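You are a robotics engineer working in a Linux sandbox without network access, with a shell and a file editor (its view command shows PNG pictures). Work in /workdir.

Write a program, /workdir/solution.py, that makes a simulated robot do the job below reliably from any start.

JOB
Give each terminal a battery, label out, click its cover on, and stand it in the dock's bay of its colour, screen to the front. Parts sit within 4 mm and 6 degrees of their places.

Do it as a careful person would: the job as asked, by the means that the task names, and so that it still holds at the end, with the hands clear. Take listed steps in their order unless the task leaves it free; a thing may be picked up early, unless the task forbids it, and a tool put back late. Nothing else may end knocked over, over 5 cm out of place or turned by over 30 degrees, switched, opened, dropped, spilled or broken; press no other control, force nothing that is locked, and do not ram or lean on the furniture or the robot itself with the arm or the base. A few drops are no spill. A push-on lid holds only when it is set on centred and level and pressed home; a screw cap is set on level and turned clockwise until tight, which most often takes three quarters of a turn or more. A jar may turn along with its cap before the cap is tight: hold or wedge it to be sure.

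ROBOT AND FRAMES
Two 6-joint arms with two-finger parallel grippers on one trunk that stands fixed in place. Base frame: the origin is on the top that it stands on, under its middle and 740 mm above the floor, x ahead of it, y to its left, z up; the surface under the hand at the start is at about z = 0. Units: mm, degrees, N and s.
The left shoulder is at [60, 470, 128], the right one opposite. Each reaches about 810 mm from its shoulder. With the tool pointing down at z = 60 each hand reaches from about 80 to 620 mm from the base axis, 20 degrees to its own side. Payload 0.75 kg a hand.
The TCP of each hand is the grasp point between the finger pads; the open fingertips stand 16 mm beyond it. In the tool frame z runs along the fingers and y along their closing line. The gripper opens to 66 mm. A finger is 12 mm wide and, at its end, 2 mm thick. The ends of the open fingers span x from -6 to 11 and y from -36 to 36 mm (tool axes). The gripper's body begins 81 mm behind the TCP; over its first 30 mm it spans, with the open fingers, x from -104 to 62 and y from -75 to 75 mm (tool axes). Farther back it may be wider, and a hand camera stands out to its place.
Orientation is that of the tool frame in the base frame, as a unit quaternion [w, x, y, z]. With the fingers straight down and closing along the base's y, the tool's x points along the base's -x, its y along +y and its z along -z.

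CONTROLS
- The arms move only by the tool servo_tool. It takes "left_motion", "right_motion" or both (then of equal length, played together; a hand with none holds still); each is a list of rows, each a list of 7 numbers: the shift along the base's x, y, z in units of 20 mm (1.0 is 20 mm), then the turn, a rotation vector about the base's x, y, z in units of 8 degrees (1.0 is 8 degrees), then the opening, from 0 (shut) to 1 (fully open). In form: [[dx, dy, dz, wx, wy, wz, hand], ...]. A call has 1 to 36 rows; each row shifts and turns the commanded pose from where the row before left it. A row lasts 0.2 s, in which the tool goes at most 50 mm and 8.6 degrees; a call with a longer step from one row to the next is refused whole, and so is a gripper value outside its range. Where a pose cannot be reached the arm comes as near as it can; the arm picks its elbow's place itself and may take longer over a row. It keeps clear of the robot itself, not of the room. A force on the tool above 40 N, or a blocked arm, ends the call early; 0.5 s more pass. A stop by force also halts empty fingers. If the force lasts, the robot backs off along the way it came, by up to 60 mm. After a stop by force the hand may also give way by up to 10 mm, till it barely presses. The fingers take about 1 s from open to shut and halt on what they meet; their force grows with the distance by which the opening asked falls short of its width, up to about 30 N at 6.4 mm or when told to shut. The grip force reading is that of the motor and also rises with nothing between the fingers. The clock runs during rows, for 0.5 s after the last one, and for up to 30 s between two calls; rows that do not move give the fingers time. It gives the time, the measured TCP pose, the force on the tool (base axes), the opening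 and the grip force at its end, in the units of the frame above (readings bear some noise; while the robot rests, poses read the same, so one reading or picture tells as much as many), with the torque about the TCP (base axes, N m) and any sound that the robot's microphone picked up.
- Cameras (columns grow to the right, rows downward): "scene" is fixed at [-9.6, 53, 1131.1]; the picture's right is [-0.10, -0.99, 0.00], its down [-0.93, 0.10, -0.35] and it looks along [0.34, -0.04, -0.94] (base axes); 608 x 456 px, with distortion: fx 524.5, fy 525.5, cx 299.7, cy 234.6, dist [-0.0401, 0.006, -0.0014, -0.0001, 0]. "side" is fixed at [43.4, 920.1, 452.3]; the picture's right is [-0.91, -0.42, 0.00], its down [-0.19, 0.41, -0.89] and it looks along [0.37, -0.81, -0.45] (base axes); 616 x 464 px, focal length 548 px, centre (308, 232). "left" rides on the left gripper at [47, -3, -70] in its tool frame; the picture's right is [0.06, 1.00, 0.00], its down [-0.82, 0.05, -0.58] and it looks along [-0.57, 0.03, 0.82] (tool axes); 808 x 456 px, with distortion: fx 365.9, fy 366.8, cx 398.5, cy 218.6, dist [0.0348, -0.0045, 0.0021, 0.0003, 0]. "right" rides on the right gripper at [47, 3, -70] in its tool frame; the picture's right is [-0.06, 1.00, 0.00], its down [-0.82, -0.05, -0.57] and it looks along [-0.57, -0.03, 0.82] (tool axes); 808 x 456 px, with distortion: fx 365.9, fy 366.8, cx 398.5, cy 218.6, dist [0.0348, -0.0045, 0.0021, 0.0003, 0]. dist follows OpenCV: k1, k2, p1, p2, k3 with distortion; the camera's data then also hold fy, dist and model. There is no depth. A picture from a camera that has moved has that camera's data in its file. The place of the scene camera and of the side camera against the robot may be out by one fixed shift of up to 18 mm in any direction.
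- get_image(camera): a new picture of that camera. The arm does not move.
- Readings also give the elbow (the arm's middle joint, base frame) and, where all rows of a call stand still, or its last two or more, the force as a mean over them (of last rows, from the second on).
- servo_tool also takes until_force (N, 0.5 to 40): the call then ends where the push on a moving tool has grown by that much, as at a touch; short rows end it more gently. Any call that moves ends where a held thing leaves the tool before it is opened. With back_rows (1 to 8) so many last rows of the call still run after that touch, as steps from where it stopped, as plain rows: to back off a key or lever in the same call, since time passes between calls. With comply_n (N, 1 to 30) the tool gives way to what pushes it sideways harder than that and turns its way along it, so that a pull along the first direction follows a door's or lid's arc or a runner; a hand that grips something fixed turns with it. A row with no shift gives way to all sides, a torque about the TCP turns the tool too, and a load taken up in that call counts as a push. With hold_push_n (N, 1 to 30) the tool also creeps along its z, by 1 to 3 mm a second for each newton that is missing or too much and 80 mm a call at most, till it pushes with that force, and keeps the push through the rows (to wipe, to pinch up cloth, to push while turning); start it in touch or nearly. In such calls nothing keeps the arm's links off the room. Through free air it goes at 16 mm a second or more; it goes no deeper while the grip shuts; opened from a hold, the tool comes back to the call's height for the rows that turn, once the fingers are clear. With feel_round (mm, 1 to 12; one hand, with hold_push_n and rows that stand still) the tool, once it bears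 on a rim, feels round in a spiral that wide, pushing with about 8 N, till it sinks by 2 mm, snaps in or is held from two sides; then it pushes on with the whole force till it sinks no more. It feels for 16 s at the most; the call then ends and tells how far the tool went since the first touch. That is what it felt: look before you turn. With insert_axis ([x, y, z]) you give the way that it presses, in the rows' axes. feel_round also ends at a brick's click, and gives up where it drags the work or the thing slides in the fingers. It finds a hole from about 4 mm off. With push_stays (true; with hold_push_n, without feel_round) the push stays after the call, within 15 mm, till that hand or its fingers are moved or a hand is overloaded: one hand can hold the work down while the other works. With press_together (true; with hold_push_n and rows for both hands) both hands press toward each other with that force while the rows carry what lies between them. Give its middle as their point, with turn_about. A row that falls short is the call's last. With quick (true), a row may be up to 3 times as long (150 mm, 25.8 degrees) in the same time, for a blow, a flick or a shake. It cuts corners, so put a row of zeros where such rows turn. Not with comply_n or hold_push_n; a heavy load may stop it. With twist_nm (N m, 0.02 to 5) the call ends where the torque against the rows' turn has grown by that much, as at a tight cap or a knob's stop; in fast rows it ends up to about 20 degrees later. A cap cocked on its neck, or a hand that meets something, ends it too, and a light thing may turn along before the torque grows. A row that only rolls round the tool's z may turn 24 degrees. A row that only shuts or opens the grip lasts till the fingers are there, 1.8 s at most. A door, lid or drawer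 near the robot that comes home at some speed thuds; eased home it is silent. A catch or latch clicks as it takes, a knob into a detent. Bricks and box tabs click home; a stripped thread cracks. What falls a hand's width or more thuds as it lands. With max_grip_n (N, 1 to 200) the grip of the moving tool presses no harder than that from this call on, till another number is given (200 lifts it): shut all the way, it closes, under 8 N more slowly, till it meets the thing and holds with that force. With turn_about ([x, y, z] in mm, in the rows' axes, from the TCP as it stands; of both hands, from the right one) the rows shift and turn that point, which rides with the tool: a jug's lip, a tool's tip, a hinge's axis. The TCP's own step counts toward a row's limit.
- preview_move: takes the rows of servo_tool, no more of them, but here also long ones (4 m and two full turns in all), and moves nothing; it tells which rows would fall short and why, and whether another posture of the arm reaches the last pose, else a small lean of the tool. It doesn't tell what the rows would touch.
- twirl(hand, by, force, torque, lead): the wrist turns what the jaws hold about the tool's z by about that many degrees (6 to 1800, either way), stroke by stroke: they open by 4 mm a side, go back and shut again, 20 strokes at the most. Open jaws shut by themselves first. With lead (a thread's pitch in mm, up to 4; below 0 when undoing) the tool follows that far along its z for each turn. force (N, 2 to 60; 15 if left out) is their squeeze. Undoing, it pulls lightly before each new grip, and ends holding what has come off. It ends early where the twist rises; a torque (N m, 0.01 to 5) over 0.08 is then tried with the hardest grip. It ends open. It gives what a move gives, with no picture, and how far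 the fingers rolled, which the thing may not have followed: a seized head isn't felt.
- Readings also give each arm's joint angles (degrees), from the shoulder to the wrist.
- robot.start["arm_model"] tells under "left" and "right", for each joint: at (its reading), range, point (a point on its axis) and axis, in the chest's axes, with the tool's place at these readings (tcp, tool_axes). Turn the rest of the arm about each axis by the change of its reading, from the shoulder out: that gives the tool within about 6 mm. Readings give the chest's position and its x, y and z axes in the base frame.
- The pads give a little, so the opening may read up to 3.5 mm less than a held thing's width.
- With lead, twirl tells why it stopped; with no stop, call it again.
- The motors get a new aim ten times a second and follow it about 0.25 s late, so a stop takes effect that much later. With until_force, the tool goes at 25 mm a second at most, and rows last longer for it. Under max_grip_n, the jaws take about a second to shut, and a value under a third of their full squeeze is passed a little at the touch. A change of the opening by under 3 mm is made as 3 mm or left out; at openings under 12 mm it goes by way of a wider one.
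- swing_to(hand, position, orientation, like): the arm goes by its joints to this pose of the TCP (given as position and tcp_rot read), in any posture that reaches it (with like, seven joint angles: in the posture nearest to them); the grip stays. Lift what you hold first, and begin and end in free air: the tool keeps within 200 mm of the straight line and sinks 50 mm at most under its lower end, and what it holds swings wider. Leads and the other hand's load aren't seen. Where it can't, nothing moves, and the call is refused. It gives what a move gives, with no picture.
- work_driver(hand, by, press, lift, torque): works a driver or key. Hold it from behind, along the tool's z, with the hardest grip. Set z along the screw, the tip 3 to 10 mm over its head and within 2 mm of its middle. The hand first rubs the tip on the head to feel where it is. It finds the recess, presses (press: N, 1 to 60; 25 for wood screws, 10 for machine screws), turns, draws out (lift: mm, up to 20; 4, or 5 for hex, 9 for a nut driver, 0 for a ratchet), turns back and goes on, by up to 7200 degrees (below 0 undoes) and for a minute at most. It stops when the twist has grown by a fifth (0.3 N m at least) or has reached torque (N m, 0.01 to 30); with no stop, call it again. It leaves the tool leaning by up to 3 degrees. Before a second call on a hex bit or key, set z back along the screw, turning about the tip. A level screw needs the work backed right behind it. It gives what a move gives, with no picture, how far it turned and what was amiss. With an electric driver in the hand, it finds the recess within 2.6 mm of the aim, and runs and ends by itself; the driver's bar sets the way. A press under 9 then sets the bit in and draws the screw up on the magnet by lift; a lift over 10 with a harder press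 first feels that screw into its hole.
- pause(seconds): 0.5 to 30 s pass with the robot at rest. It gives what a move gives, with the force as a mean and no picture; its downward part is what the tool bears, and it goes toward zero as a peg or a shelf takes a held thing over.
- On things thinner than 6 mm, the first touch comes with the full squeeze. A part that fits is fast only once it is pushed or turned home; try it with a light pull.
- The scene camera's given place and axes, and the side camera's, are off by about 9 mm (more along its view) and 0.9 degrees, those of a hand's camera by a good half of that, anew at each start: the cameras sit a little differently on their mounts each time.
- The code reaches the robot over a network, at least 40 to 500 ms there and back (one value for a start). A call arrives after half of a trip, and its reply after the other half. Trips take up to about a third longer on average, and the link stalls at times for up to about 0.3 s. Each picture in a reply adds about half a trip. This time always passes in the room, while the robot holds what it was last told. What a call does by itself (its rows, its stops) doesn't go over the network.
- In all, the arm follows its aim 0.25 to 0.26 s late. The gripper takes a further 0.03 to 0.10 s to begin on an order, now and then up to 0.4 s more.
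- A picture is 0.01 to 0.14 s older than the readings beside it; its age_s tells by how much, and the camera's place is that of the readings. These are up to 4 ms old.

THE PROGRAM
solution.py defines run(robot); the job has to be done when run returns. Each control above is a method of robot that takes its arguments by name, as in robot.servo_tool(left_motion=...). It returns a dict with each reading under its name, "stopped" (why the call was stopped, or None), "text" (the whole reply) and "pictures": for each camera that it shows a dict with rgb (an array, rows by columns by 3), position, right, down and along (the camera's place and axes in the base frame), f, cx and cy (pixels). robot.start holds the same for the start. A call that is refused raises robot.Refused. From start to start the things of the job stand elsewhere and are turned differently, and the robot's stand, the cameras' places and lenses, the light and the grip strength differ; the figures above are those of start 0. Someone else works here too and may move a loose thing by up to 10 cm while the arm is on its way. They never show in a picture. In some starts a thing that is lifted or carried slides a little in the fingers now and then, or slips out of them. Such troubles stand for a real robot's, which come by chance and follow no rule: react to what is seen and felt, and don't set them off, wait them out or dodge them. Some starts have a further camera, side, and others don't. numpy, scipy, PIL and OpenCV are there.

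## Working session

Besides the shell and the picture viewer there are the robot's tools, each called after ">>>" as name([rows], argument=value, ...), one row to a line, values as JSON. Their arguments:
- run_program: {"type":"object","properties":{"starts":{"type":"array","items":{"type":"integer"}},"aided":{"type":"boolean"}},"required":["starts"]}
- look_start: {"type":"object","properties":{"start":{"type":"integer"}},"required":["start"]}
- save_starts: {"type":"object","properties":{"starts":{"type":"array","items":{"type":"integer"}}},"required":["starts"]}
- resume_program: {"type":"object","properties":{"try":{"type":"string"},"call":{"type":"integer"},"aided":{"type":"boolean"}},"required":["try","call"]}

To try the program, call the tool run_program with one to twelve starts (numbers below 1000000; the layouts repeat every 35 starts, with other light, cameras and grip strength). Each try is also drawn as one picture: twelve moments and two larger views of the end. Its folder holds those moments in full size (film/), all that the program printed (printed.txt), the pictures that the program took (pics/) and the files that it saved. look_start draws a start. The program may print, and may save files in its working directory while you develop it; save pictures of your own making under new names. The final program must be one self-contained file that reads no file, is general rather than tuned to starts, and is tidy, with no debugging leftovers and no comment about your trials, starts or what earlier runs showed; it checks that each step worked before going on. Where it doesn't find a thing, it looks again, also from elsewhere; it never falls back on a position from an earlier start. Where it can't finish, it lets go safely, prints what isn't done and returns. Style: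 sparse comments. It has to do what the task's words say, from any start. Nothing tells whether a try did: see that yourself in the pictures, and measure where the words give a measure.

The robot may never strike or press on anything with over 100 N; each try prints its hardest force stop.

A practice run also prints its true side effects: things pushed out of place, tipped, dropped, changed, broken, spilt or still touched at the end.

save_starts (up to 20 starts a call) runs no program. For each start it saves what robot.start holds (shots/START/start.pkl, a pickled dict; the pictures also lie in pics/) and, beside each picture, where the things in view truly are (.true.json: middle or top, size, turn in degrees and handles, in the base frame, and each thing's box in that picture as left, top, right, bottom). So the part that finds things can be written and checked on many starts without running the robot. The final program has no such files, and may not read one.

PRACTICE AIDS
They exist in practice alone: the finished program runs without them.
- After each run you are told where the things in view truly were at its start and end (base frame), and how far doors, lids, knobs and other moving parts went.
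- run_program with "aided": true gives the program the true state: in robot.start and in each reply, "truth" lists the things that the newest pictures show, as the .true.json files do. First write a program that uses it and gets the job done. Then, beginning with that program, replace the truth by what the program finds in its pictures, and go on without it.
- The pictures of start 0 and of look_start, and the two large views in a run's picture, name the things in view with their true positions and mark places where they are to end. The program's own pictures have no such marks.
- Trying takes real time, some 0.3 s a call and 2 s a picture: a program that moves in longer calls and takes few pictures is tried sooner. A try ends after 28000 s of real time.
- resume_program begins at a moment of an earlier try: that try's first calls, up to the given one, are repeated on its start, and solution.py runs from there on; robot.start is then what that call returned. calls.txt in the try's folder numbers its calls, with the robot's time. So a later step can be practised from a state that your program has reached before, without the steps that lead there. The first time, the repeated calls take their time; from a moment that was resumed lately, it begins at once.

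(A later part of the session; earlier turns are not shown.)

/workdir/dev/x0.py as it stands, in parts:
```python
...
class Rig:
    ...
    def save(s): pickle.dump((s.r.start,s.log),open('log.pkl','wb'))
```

>>> run_program(starts=[136,137,138,139,140,141,142,143,144,145,146,147])

```text
start 136: the program ran to its end; ended at 808 s after 520 calls; force stops 0; side effects: none; picture: runs/043_start136/film.png
truly, at the start (base frame, mm): red terminal middle [252.0, 134.0, 11.0], turned 86.0 degrees; battery pack middle [416.0, -340.0, 9.0], turned -159.0 degrees; yellow terminal middle [247.0, 402.0, 11.0], turned 118.0 degrees; battery pack middle [171.0, -286.0, 9.0], turned 163.0 degrees; green terminal middle [262.0, -22.0, 11.0], turned -4.0 degrees; battery pack middle [210.0, -199.0, 9.0], turned 142.0 degrees; blue terminal middle [223.0, 244.0, 11.0], turned 108.0 degrees; battery pack middle [257.0, -551.0, 9.0], turned 129.0 degrees; battery cover middle [314.0, -202.0, 6.0], turned 161.0 degrees; battery cover middle [274.0, -298.0, 6.0], turned -64.0 degrees; battery cover middle [272.0, -407.0, 6.0], turned -92.0 degrees; battery cover middle [377.0, -509.0, 6.0], turned -75.0 degrees; terminal leaflet middle [536.0, 268.0, 133.0], turned -88.0 degrees
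truly, at the end (base frame, mm): red terminal middle [395.0, 73.0, 92.0], turned 90.0 degrees; battery pack middle [402.0, 73.0, 103.0], turned 90.0 degrees; yellow terminal middle [394.0, -16.0, 92.0], turned 90.0 degrees; battery pack middle [405.0, -196.0, 103.0], turned 90.0 degrees; green terminal middle [396.0, -108.0, 92.0], turned 91.0 degrees; battery pack middle [403.0, -107.0, 103.0], turned 91.0 degrees; blue terminal middle [395.0, -196.0, 92.0], turned 90.0 degrees; battery pack middle [402.0, -16.0, 103.0], turned 90.0 degrees; battery cover middle [411.0, -16.0, 104.0], turned -90.0 degrees; battery cover middle [412.0, -107.0, 104.0], turned -89.0 degrees; battery cover middle [411.0, 73.0, 104.0], turned -90.0 degrees; battery cover middle [411.0, -196.0, 104.0], turned -90.0 degrees; terminal leaflet middle [536.0, 268.0, 133.0], turned -88.0 degrees; steel roller middle [355.0, 725.0, 24.0], turned -90.0 degrees

start 137: the program ran to its end; ended at 727 s after 496 calls; force stops 0; side effects: none; picture: runs/043_start137/film.png
truly, at the start (base frame, mm): red terminal middle [386.0, 281.0, 11.0], turned 94.0 degrees; battery pack middle [302.0, -156.0, 9.0], turned 93.0 degrees; yellow terminal middle [259.0, 495.0, 11.0], turned 78.0 degrees; battery pack middle [213.0, 81.0, 9.0], turned 164.0 degrees; green terminal middle [343.0, 69.0, 11.0], turned 42.0 degrees; battery pack middle [518.0, -222.0, 9.0], turned 71.0 degrees; blue terminal middle [225.0, 325.0, 11.0], turned 54.0 degrees; battery pack middle [247.0, -441.0, 9.0], turned -18.0 degrees; battery cover middle [353.0, -70.0, 6.0], turned 26.0 degrees; battery cover middle [405.0, -210.0, 6.0], turned -80.0 degrees; battery cover middle [333.0, -297.0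, 6.0], turned -116.0 degrees; battery cover middle [420.0, -406.0, 6.0], turned 40.0 degrees; terminal leaflet middle [628.0, 410.0, 133.0], turned -89.0 degrees
truly, at the end (base frame, mm): red terminal middle [494.0, 172.0, 92.0], turned 90.0 degrees; battery pack middle [502.0, 172.0, 103.0], turned 90.0 degrees; yellow terminal middle [495.0, 84.0, 92.0], turned 90.0 degrees; battery pack middle [505.0, -98.0, 103.0], turned 90.0 degrees; green terminal middle [494.0, -8.0, 92.0], turned 90.0 degrees; battery pack middle [502.0, -8.0, 103.0], turned 90.0 degrees; blue terminal middle [495.0, -98.0, 92.0], turned 90.0 degrees; battery pack middle [505.0, 84.0, 103.0], turned 90.0 degrees; battery cover middle [511.0, -8.0, 104.0], turned 90.0 degrees; battery cover middle [511.0, 172.0, 104.0], turned -90.0 degrees; battery cover middle [511.0, -98.0, 104.0], turned -90.0 degrees; battery cover middle [511.0, 84.0, 104.0], turned 90.0 degrees; terminal leaflet middle [628.0, 410.0, 133.0], turned -89.0 degrees
left arm: stopped in row 11 (left hand): the held thing left the tool; the commanded pose is now the measured one

start 138: the program ran to its end; ended at 839 s after 514 calls; force stops 0; side effects: none; picture: runs/043_start138/film.png
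truly, at the start (base frame, mm): red terminal middle [140.0, 283.0, 11.0], turned 82.0 degrees; battery pack middle [167.0, 42.0, 9.0], turned -76.0 degrees; yellow terminal middle [245.0, 534.0, 11.0], turned 144.0 degrees; battery pack middle [241.0, -61.0, 9.0], turned -107.0 degrees; green terminal middle [200.0, 158.0, 11.0], turned -53.0 degrees; battery pack middle [160.0, -309.0, 9.0], turned -6.0 degrees; blue terminal middle [247.0, 378.0, 11.0], turned 87.0 degrees; battery pack middle [455.0, -354.0, 9.0], turned 178.0 degrees; battery cover middle [205.0, -137.0, 6.0], turned -107.0 degrees; battery cover middle [261.0, -252.0, 6.0], turned -92.0 degrees; battery cover middle [275.0, -333.0, 6.0], turned -103.0 degrees; battery cover middle [309.0, -463.0, 6.0], turned 23.0 degrees; terminal leaflet middle [479.0, 408.0, 133.0], turned -90.0 degrees
truly, at the end (base frame, mm): red terminal middle [345.0, 172.0, 92.0], turned 90.0 degrees; battery pack middle [352.0, 172.0, 103.0], turned 90.0 degrees; yellow terminal middle [344.0, 84.0, 92.0], turned 90.0 degrees; battery pack middle [354.0, -8.0, 103.0], turned 90.0 degrees; green terminal middle [344.0, -7.0, 92.0], turned 90.0 degrees; battery pack middle [355.0, -98.0, 103.0], turned 90.0 degrees; blue terminal middle [345.0, -97.0, 92.0], turned 90.0 degrees; battery pack middle [352.0, 84.0, 103.0], turned 90.0 degrees; battery cover middle [361.0, -7.0, 104.0], turned -90.0 degrees; battery cover middle [362.0, 172.0, 104.0], turned -90.0 degrees; battery cover middle [361.0, -97.0, 104.0], turned -90.0 degrees; battery cover middle [361.0, 84.0, 104.0], turned 90.0 degrees; terminal leaflet middle [479.0, 408.0, 133.0], turned -90.0 degrees

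start 139: the program ran to its end; ended at 927 s after 497 calls; force stops 0; side effects: none; picture: runs/043_start139/film.png
truly, at the start (base frame, mm): red terminal middle [244.0, 199.0, 11.0], turned 92.0 degrees; battery pack middle [221.0, -412.0, 9.0], turned -122.0 degrees; yellow terminal middle [254.0, 456.0, 11.0], turned -23.0 degrees; battery pack middle [196.0, 46.0, 9.0], turned -39.0 degrees; green terminal middle [316.0, 91.0, 11.0], turned 98.0 degrees; battery pack middle [461.0, -323.0, 9.0], turned 79.0 degrees; blue terminal middle [351.0, 294.0, 11.0], turned 84.0 degrees; battery pack middle [85.0, -227.0, 9.0], turned 72.0 degrees; battery cover middle [291.0, -144.0, 6.0], turned -90.0 degrees; battery cover middle [240.0, -277.0, 6.0], turned -97.0 degrees; battery cover middle [427.0, -395.0, 6.0], turned -90.0 degrees; battery cover middle [477.0, -505.0, 6.0], turned -116.0 degrees; terminal leaflet middle [567.0, 276.0, 133.0], turned -86.0 degrees
truly, at the end (base frame, mm): red terminal middle [445.0, 73.0, 92.0], turned 90.0 degrees; battery pack middle [452.0, -17.0, 103.0], turned 90.0 degrees; yellow terminal middle [444.0, -16.0, 92.0], turned 90.0 degrees; battery pack middle [452.0, 73.0, 103.0], turned 90.0 degrees; green terminal middle [444.0, -107.0, 92.0], turned 90.0 degrees; battery pack middle [452.0, -107.0, 103.0], turned 90.0 degrees; blue terminal middle [445.0, -196.0, 92.0], turned 91.0 degrees; battery pack middle [455.0, -196.0, 103.0], turned 91.0 degrees; battery cover middle [461.0, -107.0, 104.0], turned -90.0 degrees; battery cover middle [461.0, 73.0, 104.0], turned -90.0 degrees; battery cover middle [462.0, -196.0, 104.0], turned -89.0 degrees; battery cover middle [461.0, -16.0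, 104.0], turned -90.0 degrees; terminal leaflet middle [567.0, 276.0, 133.0], turned -86.0 degrees; steel roller middle [405.0, 725.0, 24.0], turned -90.0 degrees

start 140: the program ran to its end; ended at 662 s after 464 calls; force stops 0; side effects: none; picture: runs/043_start140/film.png
truly, at the start (base frame, mm): red terminal middle [371.0, 239.0, 11.0], turned 103.0 degrees; battery pack middle [509.0, -364.0, 9.0], turned -123.0 degrees; yellow terminal middle [257.0, 470.0, 11.0], turned -127.0 degrees; battery pack middle [411.0, -68.0, 9.0], turned -12.0 degrees; green terminal middle [309.0, 86.0, 11.0], turned 90.0 degrees; battery pack middle [235.0, -196.0, 9.0], turned 98.0 degrees; blue terminal middle [367.0, 334.0, 11.0], turned 88.0 degrees; battery pack middle [237.0, -295.0, 9.0], turned -116.0 degrees; battery cover middle [308.0, -65.0, 6.0], turned -15.0 degrees; battery cover middle [384.0, -209.0, 6.0], turned -73.0 degrees; battery cover middle [390.0, -364.0, 6.0], turned 37.0 degrees; battery cover middle [359.0, -505.0, 6.0], turned 178.0 degrees; terminal leaflet middle [614.0, 318.0, 133.0], turned -84.0 degrees
truly, at the end (base frame, mm): red terminal middle [494.0, 124.0, 92.0], turned 90.0 degrees; battery pack middle [505.0, -148.0, 103.0], turned 91.0 degrees; yellow terminal middle [495.0, 34.0, 92.0], turned 91.0 degrees; battery pack middle [502.0, -58.0, 103.0], turned 90.0 degrees; green terminal middle [495.0, -58.0, 92.0], turned 90.0 degrees; battery pack middle [502.0, 123.0, 103.0], turned 90.0 degrees; blue terminal middle [495.0, -147.0, 92.0], turned 91.0 degrees; battery pack middle [503.0, 33.0, 103.0], turned 91.0 degrees; battery cover middle [511.0, -58.0, 104.0], turned -90.0 degrees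; battery cover middle [511.0, 124.0, 104.0], turned -90.0 degrees; battery cover middle [512.0, -147.0, 104.0], turned 91.0 degrees; battery cover middle [512.0, 34.0, 104.0], turned -89.0 degrees; terminal leaflet middle [614.0, 318.0, 133.0], turned -84.0 degrees

start 141: the program ran to its end; ended at 830 s after 518 calls; force stops 0; side effects: none; picture: runs/043_start141/film.png
truly, at the start (base frame, mm): red terminal middle [338.0, 243.0, 11.0], turned 93.0 degrees; battery pack middle [356.0, 86.0, 9.0], turned 83.0 degrees; yellow terminal middle [349.0, 487.0, 11.0], turned -79.0 degrees; battery pack middle [247.0, -460.0, 9.0], turned -42.0 degrees; green terminal middle [238.0, 51.0, 11.0], turned 90.0 degrees; battery pack middle [230.0, -363.0, 9.0], turned 78.0 degrees; blue terminal middle [369.0, 333.0, 11.0], turned 86.0 degrees; battery pack middle [124.0, -106.0, 9.0], turned 80.0 degrees; battery cover middle [334.0, -74.0, 6.0], turned 180.0 degrees; battery cover middle [321.0, -162.0, 6.0], turned -116.0 degrees; battery cover middle [351.0, -292.0, 6.0], turned -122.0 degrees; battery cover middle [497.0, -478.0, 6.0], turned 31.0 degrees
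truly, at the end (base frame, mm): red terminal middle [494.0, 124.0, 92.0], turned 90.0 degrees; battery pack middle [502.0, -58.0, 103.0], turned 90.0 degrees; yellow terminal middle [494.0, 34.0, 92.0], turned 90.0 degrees; battery pack middle [502.0, 33.0, 103.0], turned 90.0 degrees; green terminal middle [495.0, -58.0, 92.0], turned 90.0 degrees; battery pack middle [505.0, -147.0, 103.0], turned 90.0 degrees; blue terminal middle [495.0, -147.0, 92.0], turned 90.0 degrees; battery pack middle [502.0, 124.0, 103.0], turned 90.0 degrees; battery cover middle [511.0, -58.0, 104.0], turned -90.0 degrees; battery cover middle [511.0, 124.0, 104.0], turned -90.0 degrees; battery cover middle [511.0, -147.0, 104.0], turned -90.0 degrees; battery cover middle [511.0, 34.0, 104.0], turned 90.0 degrees; terminal leaflet middle [639.0, 316.0, 133.0], turned -90.0 degrees
right arm: stopped in row 4 (right hand): the held thing left the tool; the commanded pose is now the measured one
right arm: stopped in row 4 (right hand): the held thing left the tool; the commanded pose is now the measured one
left arm: stopped in row 6 (left hand): the held thing left the tool; the commanded pose is now the measured one

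start 142: the program ran to its end; ended at 935 s after 532 calls; force stops 0; side effects: none; picture: runs/043_start142/film.png
truly, at the start (base frame, mm): red terminal middle [214.0, 277.0, 11.0], turned 88.0 degrees; battery pack middle [231.0, -18.0, 9.0], turned 27.0 degrees; yellow terminal middle [349.0, 515.0, 11.0], turned -78.0 degrees; battery pack middle [193.0, -183.0, 9.0], turned 67.0 degrees; green terminal middle [316.0, 168.0, 11.0], turned 117.0 degrees; battery pack middle [176.0, -315.0, 9.0], turned 38.0 degrees; blue terminal middle [365.0, 406.0, 11.0], turned 109.0 degrees; battery pack middle [313.0, -118.0, 9.0], turned 140.0 degrees; battery cover middle [336.0, 26.0, 6.0], turned 32.0 degrees; battery cover middle [340.0, -211.0, 6.0], turned -69.0 degrees; battery cover middle [438.0, -237.0, 6.0], turned -87.0 degrees; battery cover middle [379.0, -409.0, 6.0], turned -84.0 degrees; terminal leaflet middle [578.0, 380.0, 133.0], turned -87.0 degrees
truly, at the end (base frame, mm): red terminal middle [445.0, 172.0, 92.0], turned 90.0 degrees; battery pack middle [453.0, 173.0, 103.0], turned 90.0 degrees; yellow terminal middle [445.0, 84.0, 92.0], turned 90.0 degrees; battery pack middle [454.0, -98.0, 103.0], turned 90.0 degrees; green terminal middle [445.0, -8.0, 92.0], turned 90.0 degrees; battery pack middle [455.0, 84.0, 103.0], turned 90.0 degrees; blue terminal middle [445.0, -97.0, 92.0], turned 90.0 degrees; battery pack middle [452.0, -7.0, 103.0], turned 90.0 degrees; battery cover middle [461.0, -8.0, 104.0], turned 90.0 degrees; battery cover middle [462.0, 172.0, 104.0], turned -90.0 degrees; battery cover middle [461.0, -97.0, 104.0], turned -90.0 degrees; battery cover middle [461.0, 84.0, 104.0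], turned -90.0 degrees; terminal leaflet middle [578.0, 380.0, 133.0], turned -87.0 degrees

start 143: the program ran to its end; ended at 746 s after 508 calls; force stops 0; side effects: none; picture: runs/043_start143/film.png
truly, at the start (base frame, mm): red terminal middle [270.0, 223.0, 11.0], turned -42.0 degrees; battery pack middle [322.0, -22.0, 9.0], turned -35.0 degrees; yellow terminal middle [437.0, 509.0, 11.0], turned 103.0 degrees; battery pack middle [412.0, -465.0, 9.0], turned -95.0 degrees; green terminal middle [343.0, 102.0, 11.0], turned 84.0 degrees; battery pack middle [194.0, -360.0, 9.0], turned -69.0 degrees; blue terminal middle [405.0, 382.0, 11.0], turned 54.0 degrees; battery pack middle [206.0, -117.0, 9.0], turned -1.0 degrees; battery cover middle [385.0, -122.0, 6.0], turned 24.0 degrees; battery cover middle [292.0, -125.0, 6.0], turned -91.0 degrees; battery cover middle [248.0, -236.0, 6.0], turned -171.0 degrees; battery cover middle [500.0, -417.0, 6.0], turned -101.0 degrees; terminal leaflet middle [629.0, 408.0, 133.0], turned -90.0 degrees
truly, at the end (base frame, mm): red terminal middle [495.0, 172.0, 92.0], turned 90.0 degrees; battery pack middle [502.0, -7.0, 103.0], turned 90.0 degrees; yellow terminal middle [494.0, 84.0, 92.0], turned 90.0 degrees; battery pack middle [505.0, 84.0, 103.0], turned 90.0 degrees; green terminal middle [495.0, -7.0, 92.0], turned 90.0 degrees; battery pack middle [505.0, -97.0, 103.0], turned 90.0 degrees; blue terminal middle [494.0, -97.0, 92.0], turned 90.0 degrees; battery pack middle [502.0, 172.0, 103.0], turned 90.0 degrees; battery cover middle [511.0, -7.0, 104.0], turned 90.0 degrees; battery cover middle [511.0, 172.0, 104.0], turned -90.0 degrees; battery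 cover middle [511.0, -97.0, 104.0], turned -90.0 degrees; battery cover middle [511.0, 84.0, 104.0], turned -90.0 degrees; terminal leaflet middle [629.0, 408.0, 133.0], turned -90.0 degrees
the yellow terminal is not where it was

start 144: the program ran to its end; ended at 697 s after 485 calls; force stops 0; side effects: none; picture: runs/043_start144/film.png
truly, at the start (base frame, mm): red terminal middle [319.0, 207.0, 11.0], turned 99.0 degrees; battery pack middle [515.0, -175.0, 9.0], turned -24.0 degrees; yellow terminal middle [331.0, 505.0, 11.0], turned 115.0 degrees; battery pack middle [204.0, -19.0, 9.0], turned 163.0 degrees; green terminal middle [312.0, 88.0, 11.0], turned -105.0 degrees; battery pack middle [126.0, -276.0, 9.0], turned -173.0 degrees; blue terminal middle [351.0, 358.0, 11.0], turned 65.0 degrees; battery pack middle [283.0, -64.0, 9.0], turned -116.0 degrees; battery cover middle [354.0, -145.0, 6.0], turned -85.0 degrees; battery cover middle [321.0, -230.0, 6.0], turned -84.0 degrees; battery cover middle [337.0, -329.0, 6.0], turned 89.0 degrees; battery cover middle [468.0, -320.0, 6.0], turned -175.0 degrees; terminal leaflet middle [567.0, 365.0, 133.0], turned -83.0 degrees
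truly, at the end (base frame, mm): red terminal middle [446.0, 173.0, 92.0], turned 90.0 degrees; battery pack middle [453.0, 173.0, 103.0], turned 90.0 degrees; yellow terminal middle [445.0, 84.0, 92.0], turned 90.0 degrees; battery pack middle [455.0, -96.0, 103.0], turned 91.0 degrees; green terminal middle [445.0, -6.0, 92.0], turned 90.0 degrees; battery pack middle [452.0, 83.0, 103.0], turned 90.0 degrees; blue terminal middle [445.0, -96.0, 92.0], turned 90.0 degrees; battery pack middle [452.0, -5.0, 103.0], turned 90.0 degrees; battery cover middle [461.0, -6.0, 104.0], turned -90.0 degrees; battery cover middle [462.0, 173.0, 104.0], turned -90.0 degrees; battery cover middle [461.0, 84.0, 104.0], turned 90.0 degrees; battery cover middle [462.0, -96.0, 104.0], turned -90.0 degrees; terminal leaflet middle [567.0, 365.0, 133.0], turned -83.0 degrees

start 145: the program ran to its end; ended at 940 s after 520 calls; force stops 0; side effects: none; picture: runs/043_start145/film.png
truly, at the start (base frame, mm): red terminal middle [313.0, 296.0, 11.0], turned 91.0 degrees; battery pack middle [271.0, 61.0, 9.0], turned -125.0 degrees; yellow terminal middle [361.0, 508.0, 11.0], turned -66.0 degrees; battery pack middle [312.0, -399.0, 9.0], turned -165.0 degrees; green terminal middle [276.0, 178.0, 11.0], turned 83.0 degrees; battery pack middle [193.0, -73.0, 9.0], turned -138.0 degrees; blue terminal middle [325.0, 395.0, 11.0], turned 92.0 degrees; battery pack middle [286.0, -309.0, 9.0], turned 41.0 degrees; battery cover middle [330.0, -82.0, 6.0], turned -97.0 degrees; battery cover middle [290.0, -179.0, 6.0], turned -107.0 degrees; battery cover middle [386.0, -271.0, 6.0], turned 159.0 degrees; battery cover middle [407.0, -366.0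, 6.0], turned -65.0 degrees; terminal leaflet middle [638.0, 371.0, 133.0], turned -90.0 degrees
truly, at the end (base frame, mm): red terminal middle [495.0, 172.0, 92.0], turned 90.0 degrees; battery pack middle [502.0, -7.0, 103.0], turned 90.0 degrees; yellow terminal middle [495.0, 83.0, 92.0], turned 90.0 degrees; battery pack middle [505.0, 83.0, 103.0], turned 90.0 degrees; green terminal middle [495.0, -7.0, 92.0], turned 90.0 degrees; battery pack middle [502.0, 172.0, 103.0], turned 90.0 degrees; blue terminal middle [495.0, -97.0, 92.0], turned 90.0 degrees; battery pack middle [505.0, -96.0, 103.0], turned 90.0 degrees; battery cover middle [512.0, -7.0, 104.0], turned -90.0 degrees; battery cover middle [511.0, 172.0, 104.0], turned -90.0 degrees; battery cover middle [511.0, -97.0, 104.0], turned -90.0 degrees; battery cover middle [511.0, 83.0, 104.0], turned -90.0 degrees; terminal leaflet middle [638.0, 371.0, 133.0], turned -90.0 degrees
the cover is not where it was
right arm: stopped in row 4 (right hand): the held thing left the tool; the commanded pose is now the measured one

start 146: the program ran to its end; ended at 804 s after 510 calls; force stops 0; side effects: none; picture: runs/043_start146/film.png
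truly, at the start (base frame, mm): red terminal middle [288.0, 245.0, 11.0], turned 90.0 degrees; battery pack middle [425.0, -59.0, 9.0], turned -6.0 degrees; yellow terminal middle [280.0, 443.0, 11.0], turned 63.0 degrees; battery pack middle [221.0, -377.0, 9.0], turned 114.0 degrees; green terminal middle [277.0, 102.0, 11.0], turned 115.0 degrees; battery pack middle [312.0, -68.0, 9.0], turned 150.0 degrees; blue terminal middle [310.0, 334.0, 11.0], turned 86.0 degrees; battery pack middle [177.0, -127.0, 9.0], turned -136.0 degrees; battery cover middle [359.0, -183.0, 6.0], turned -112.0 degrees; battery cover middle [420.0, -257.0, 6.0], turned -87.0 degrees; battery cover middle [302.0, -277.0, 6.0], turned 140.0 degrees; battery cover middle [514.0, -434.0, 6.0], turned -36.0 degrees; terminal leaflet middle [626.0, 331.0, 133.0], turned -89.0 degrees
truly, at the end (base frame, mm): red terminal middle [495.0, 124.0, 92.0], turned 90.0 degrees; battery pack middle [502.0, 34.0, 103.0], turned 90.0 degrees; yellow terminal middle [495.0, 34.0, 92.0], turned 90.0 degrees; battery pack middle [505.0, -148.0, 103.0], turned 90.0 degrees; green terminal middle [495.0, -58.0, 92.0], turned 90.0 degrees; battery pack middle [502.0, -57.0, 103.0], turned 90.0 degrees; blue terminal middle [495.0, -147.0, 92.0], turned 90.0 degrees; battery pack middle [502.0, 123.0, 103.0], turned 90.0 degrees; battery cover middle [511.0, -57.0, 104.0], turned -90.0 degrees; battery cover middle [511.0, 124.0, 104.0], turned -90.0 degrees; battery cover middle [512.0, -147.0, 104.0], turned -90.0 degrees; battery cover middle [512.0, 34.0, 104.0], turned -90.0 degrees; terminal leaflet middle [626.0, 331.0, 133.0], turned -89.0 degrees
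the green terminal is not where it was

start 147: the program ran to its end; ended at 784 s after 553 calls; force stops 0; side effects: none; picture: runs/043_start147/film.png
truly, at the start (base frame, mm): red terminal middle [358.0, 285.0, 11.0], turned 95.0 degrees; battery pack middle [492.0, -340.0, 9.0], turned 160.0 degrees; yellow terminal middle [347.0, 534.0, 11.0], turned 145.0 degrees; battery pack middle [155.0, -218.0, 9.0], turned 28.0 degrees; green terminal middle [247.0, 151.0, 11.0], turned 115.0 degrees; battery pack middle [359.0, 36.0, 9.0], turned -44.0 degrees; blue terminal middle [399.0, 383.0, 11.0], turned 102.0 degrees; battery pack middle [295.0, -375.0, 9.0], turned 170.0 degrees; battery cover middle [321.0, -55.0, 6.0], turned 99.0 degrees; battery cover middle [497.0, -238.0, 6.0], turned -97.0 degrees; battery cover middle [389.0, -243.0, 6.0], turned 90.0 degrees; battery cover middle [373.0, -377.0, 6.0], turned -96.0 degrees; terminal leaflet middle [629.0, 408.0, 133.0], turned -90.0 degrees
truly, at the end (base frame, mm): red terminal middle [494.0, 172.0, 92.0], turned 90.0 degrees; battery pack middle [505.0, -98.0, 103.0], turned 90.0 degrees; yellow terminal middle [495.0, 84.0, 92.0], turned 90.0 degrees; battery pack middle [502.0, 172.0, 103.0], turned 90.0 degrees; green terminal middle [495.0, -8.0, 92.0], turned 90.0 degrees; battery pack middle [502.0, -8.0, 103.0], turned 90.0 degrees; blue terminal middle [495.0, -98.0, 92.0], turned 90.0 degrees; battery pack middle [505.0, 84.0, 103.0], turned 90.0 degrees; battery cover middle [511.0, -8.0, 104.0], turned 90.0 degrees; battery cover middle [511.0, 172.0, 104.0], turned -90.0 degrees; battery cover middle [512.0, -98.0, 104.0], turned 90.0 degrees; battery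 cover middle [511.0, 84.0, 104.0], turned -90.0 degrees; terminal leaflet middle [629.0, 408.0, 133.0], turned -90.0 degrees
the battery is not where it was
```

View /workdir/runs/043_start141/film.png

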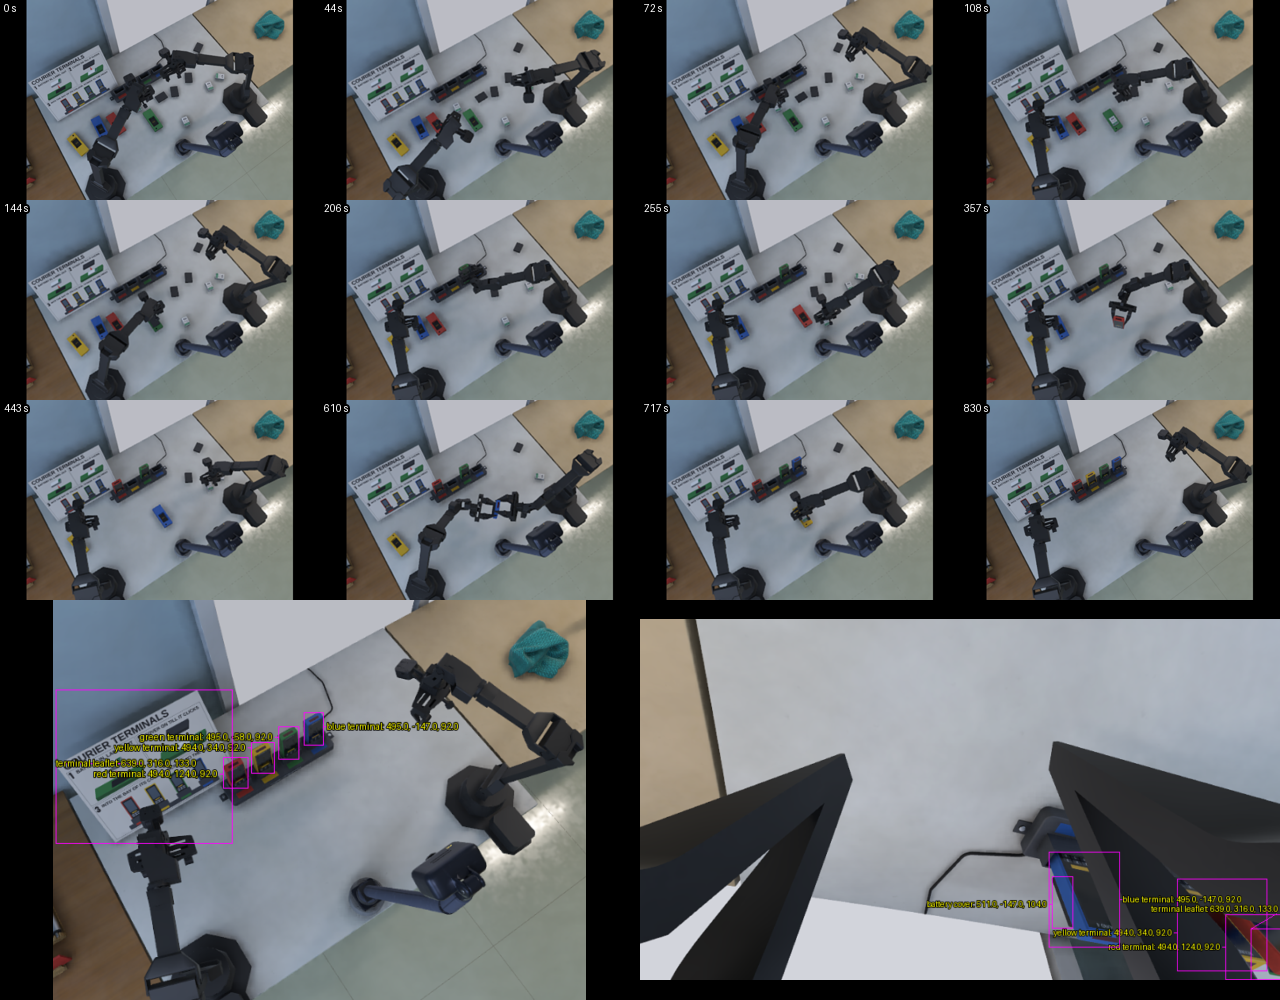

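```bash
cd /workdir; ls runs/043_start141 runs/043_start141/film | head -40; for s in 136 137 138 139 140 141 142 143 144 145 146 147; do echo "== $s"; cat runs/043_start$s/printed.txt; done
```

```text
runs/043_start141:
calls.txt
film
film.png
pics
printed.txt
solution.py

runs/043_start141/film:
00_0s.png
01_44s.png
02_72s.png
03_108s.png
04_144s.png
05_206s.png
06_255s.png
07_357s.png
08_443s.png
09_610s.png
10_717s.png
11_830s.png
== 136
== 137
left arm: stopped in row 11 (left hand): the held thing left the tool; the commanded pose is now the measured one
== 138
== 139
== 140
== 141
right arm: stopped in row 4 (right hand): the held thing left the tool; the commanded pose is now the measured one
right arm: stopped in row 4 (right hand): the held thing left the tool; the commanded pose is now the measured one
left arm: stopped in row 6 (left hand): the held thing left the tool; the commanded pose is now the measured one
== 142
== 143
the yellow terminal is not where it was
== 144
== 145
the cover is not where it was
right arm: stopped in row 4 (right hand): the held thing left the tool; the commanded pose is now the measured one
== 146
the green terminal is not where it was
== 147
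the battery is not where it was
```

```bash
cd /workdir; cat tmp/mont.py | head -30; ./py - <<'E'
from PIL import Image, ImageDraw
import glob
tiles=[]
for s in range(136,148):
    f=sorted(glob.glob(f'runs/043_start{s}/film/11_*'))[0]
    im=Image.open(f).convert('RGB')
    print(s, im.size)
    tiles.append((s,im))
w,h=tiles[0][1].size
W,H=480,360
out=Image.new('RGB',(W*4,H*3))
for i,(s,im) in enumerate(tiles):
    t=im.resize((W,H),Image.LANCZOS); ImageDraw.Draw(t).text((4,4),str(s),fill='yellow')
    out.paste(t,((i%4)*W,(i//4)*H))
out.save('tmp/ends043.png')
E
```

```text
import sys,cv2,numpy as np
def mont(files,out,cols,scale=1):
    ims=[cv2.imread(f) for f in files]
    h,w=max(i.shape[0] for i in ims),max(i.shape[1] for i in ims)
    rows=(len(ims)+cols-1)//cols
    M=np.zeros((rows*h,cols*w,3),np.uint8)
    for k,i in enumerate(ims):
        M[k//cols*h:k//cols*h+i.shape[0],k%cols*w:k%cols*w+i.shape[1]]=i
        cv2.putText(M,files[k][-28:],(k%cols*w+5,k//cols*h+15),0,0.5,(0,255,255),1)
    if scale!=1: M=cv2.resize(M,None,fx=scale,fy=scale,interpolation=cv2.INTER_AREA if scale<1 else cv2.INTER_CUBIC)
    cv2.imwrite(out,M)
if __name__=='__main__':
    mont(sys.argv[4:],sys.argv[1],int(sys.argv[2]),float(sys.argv[3]))
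136 (640, 400)
137 (640, 400)
138 (640, 400)
139 (640, 400)
140 (640, 400)
141 (640, 400)
142 (640, 400)
143 (640, 400)
144 (640, 400)
145 (640, 400)
146 (640, 400)
147 (640, 400)
```

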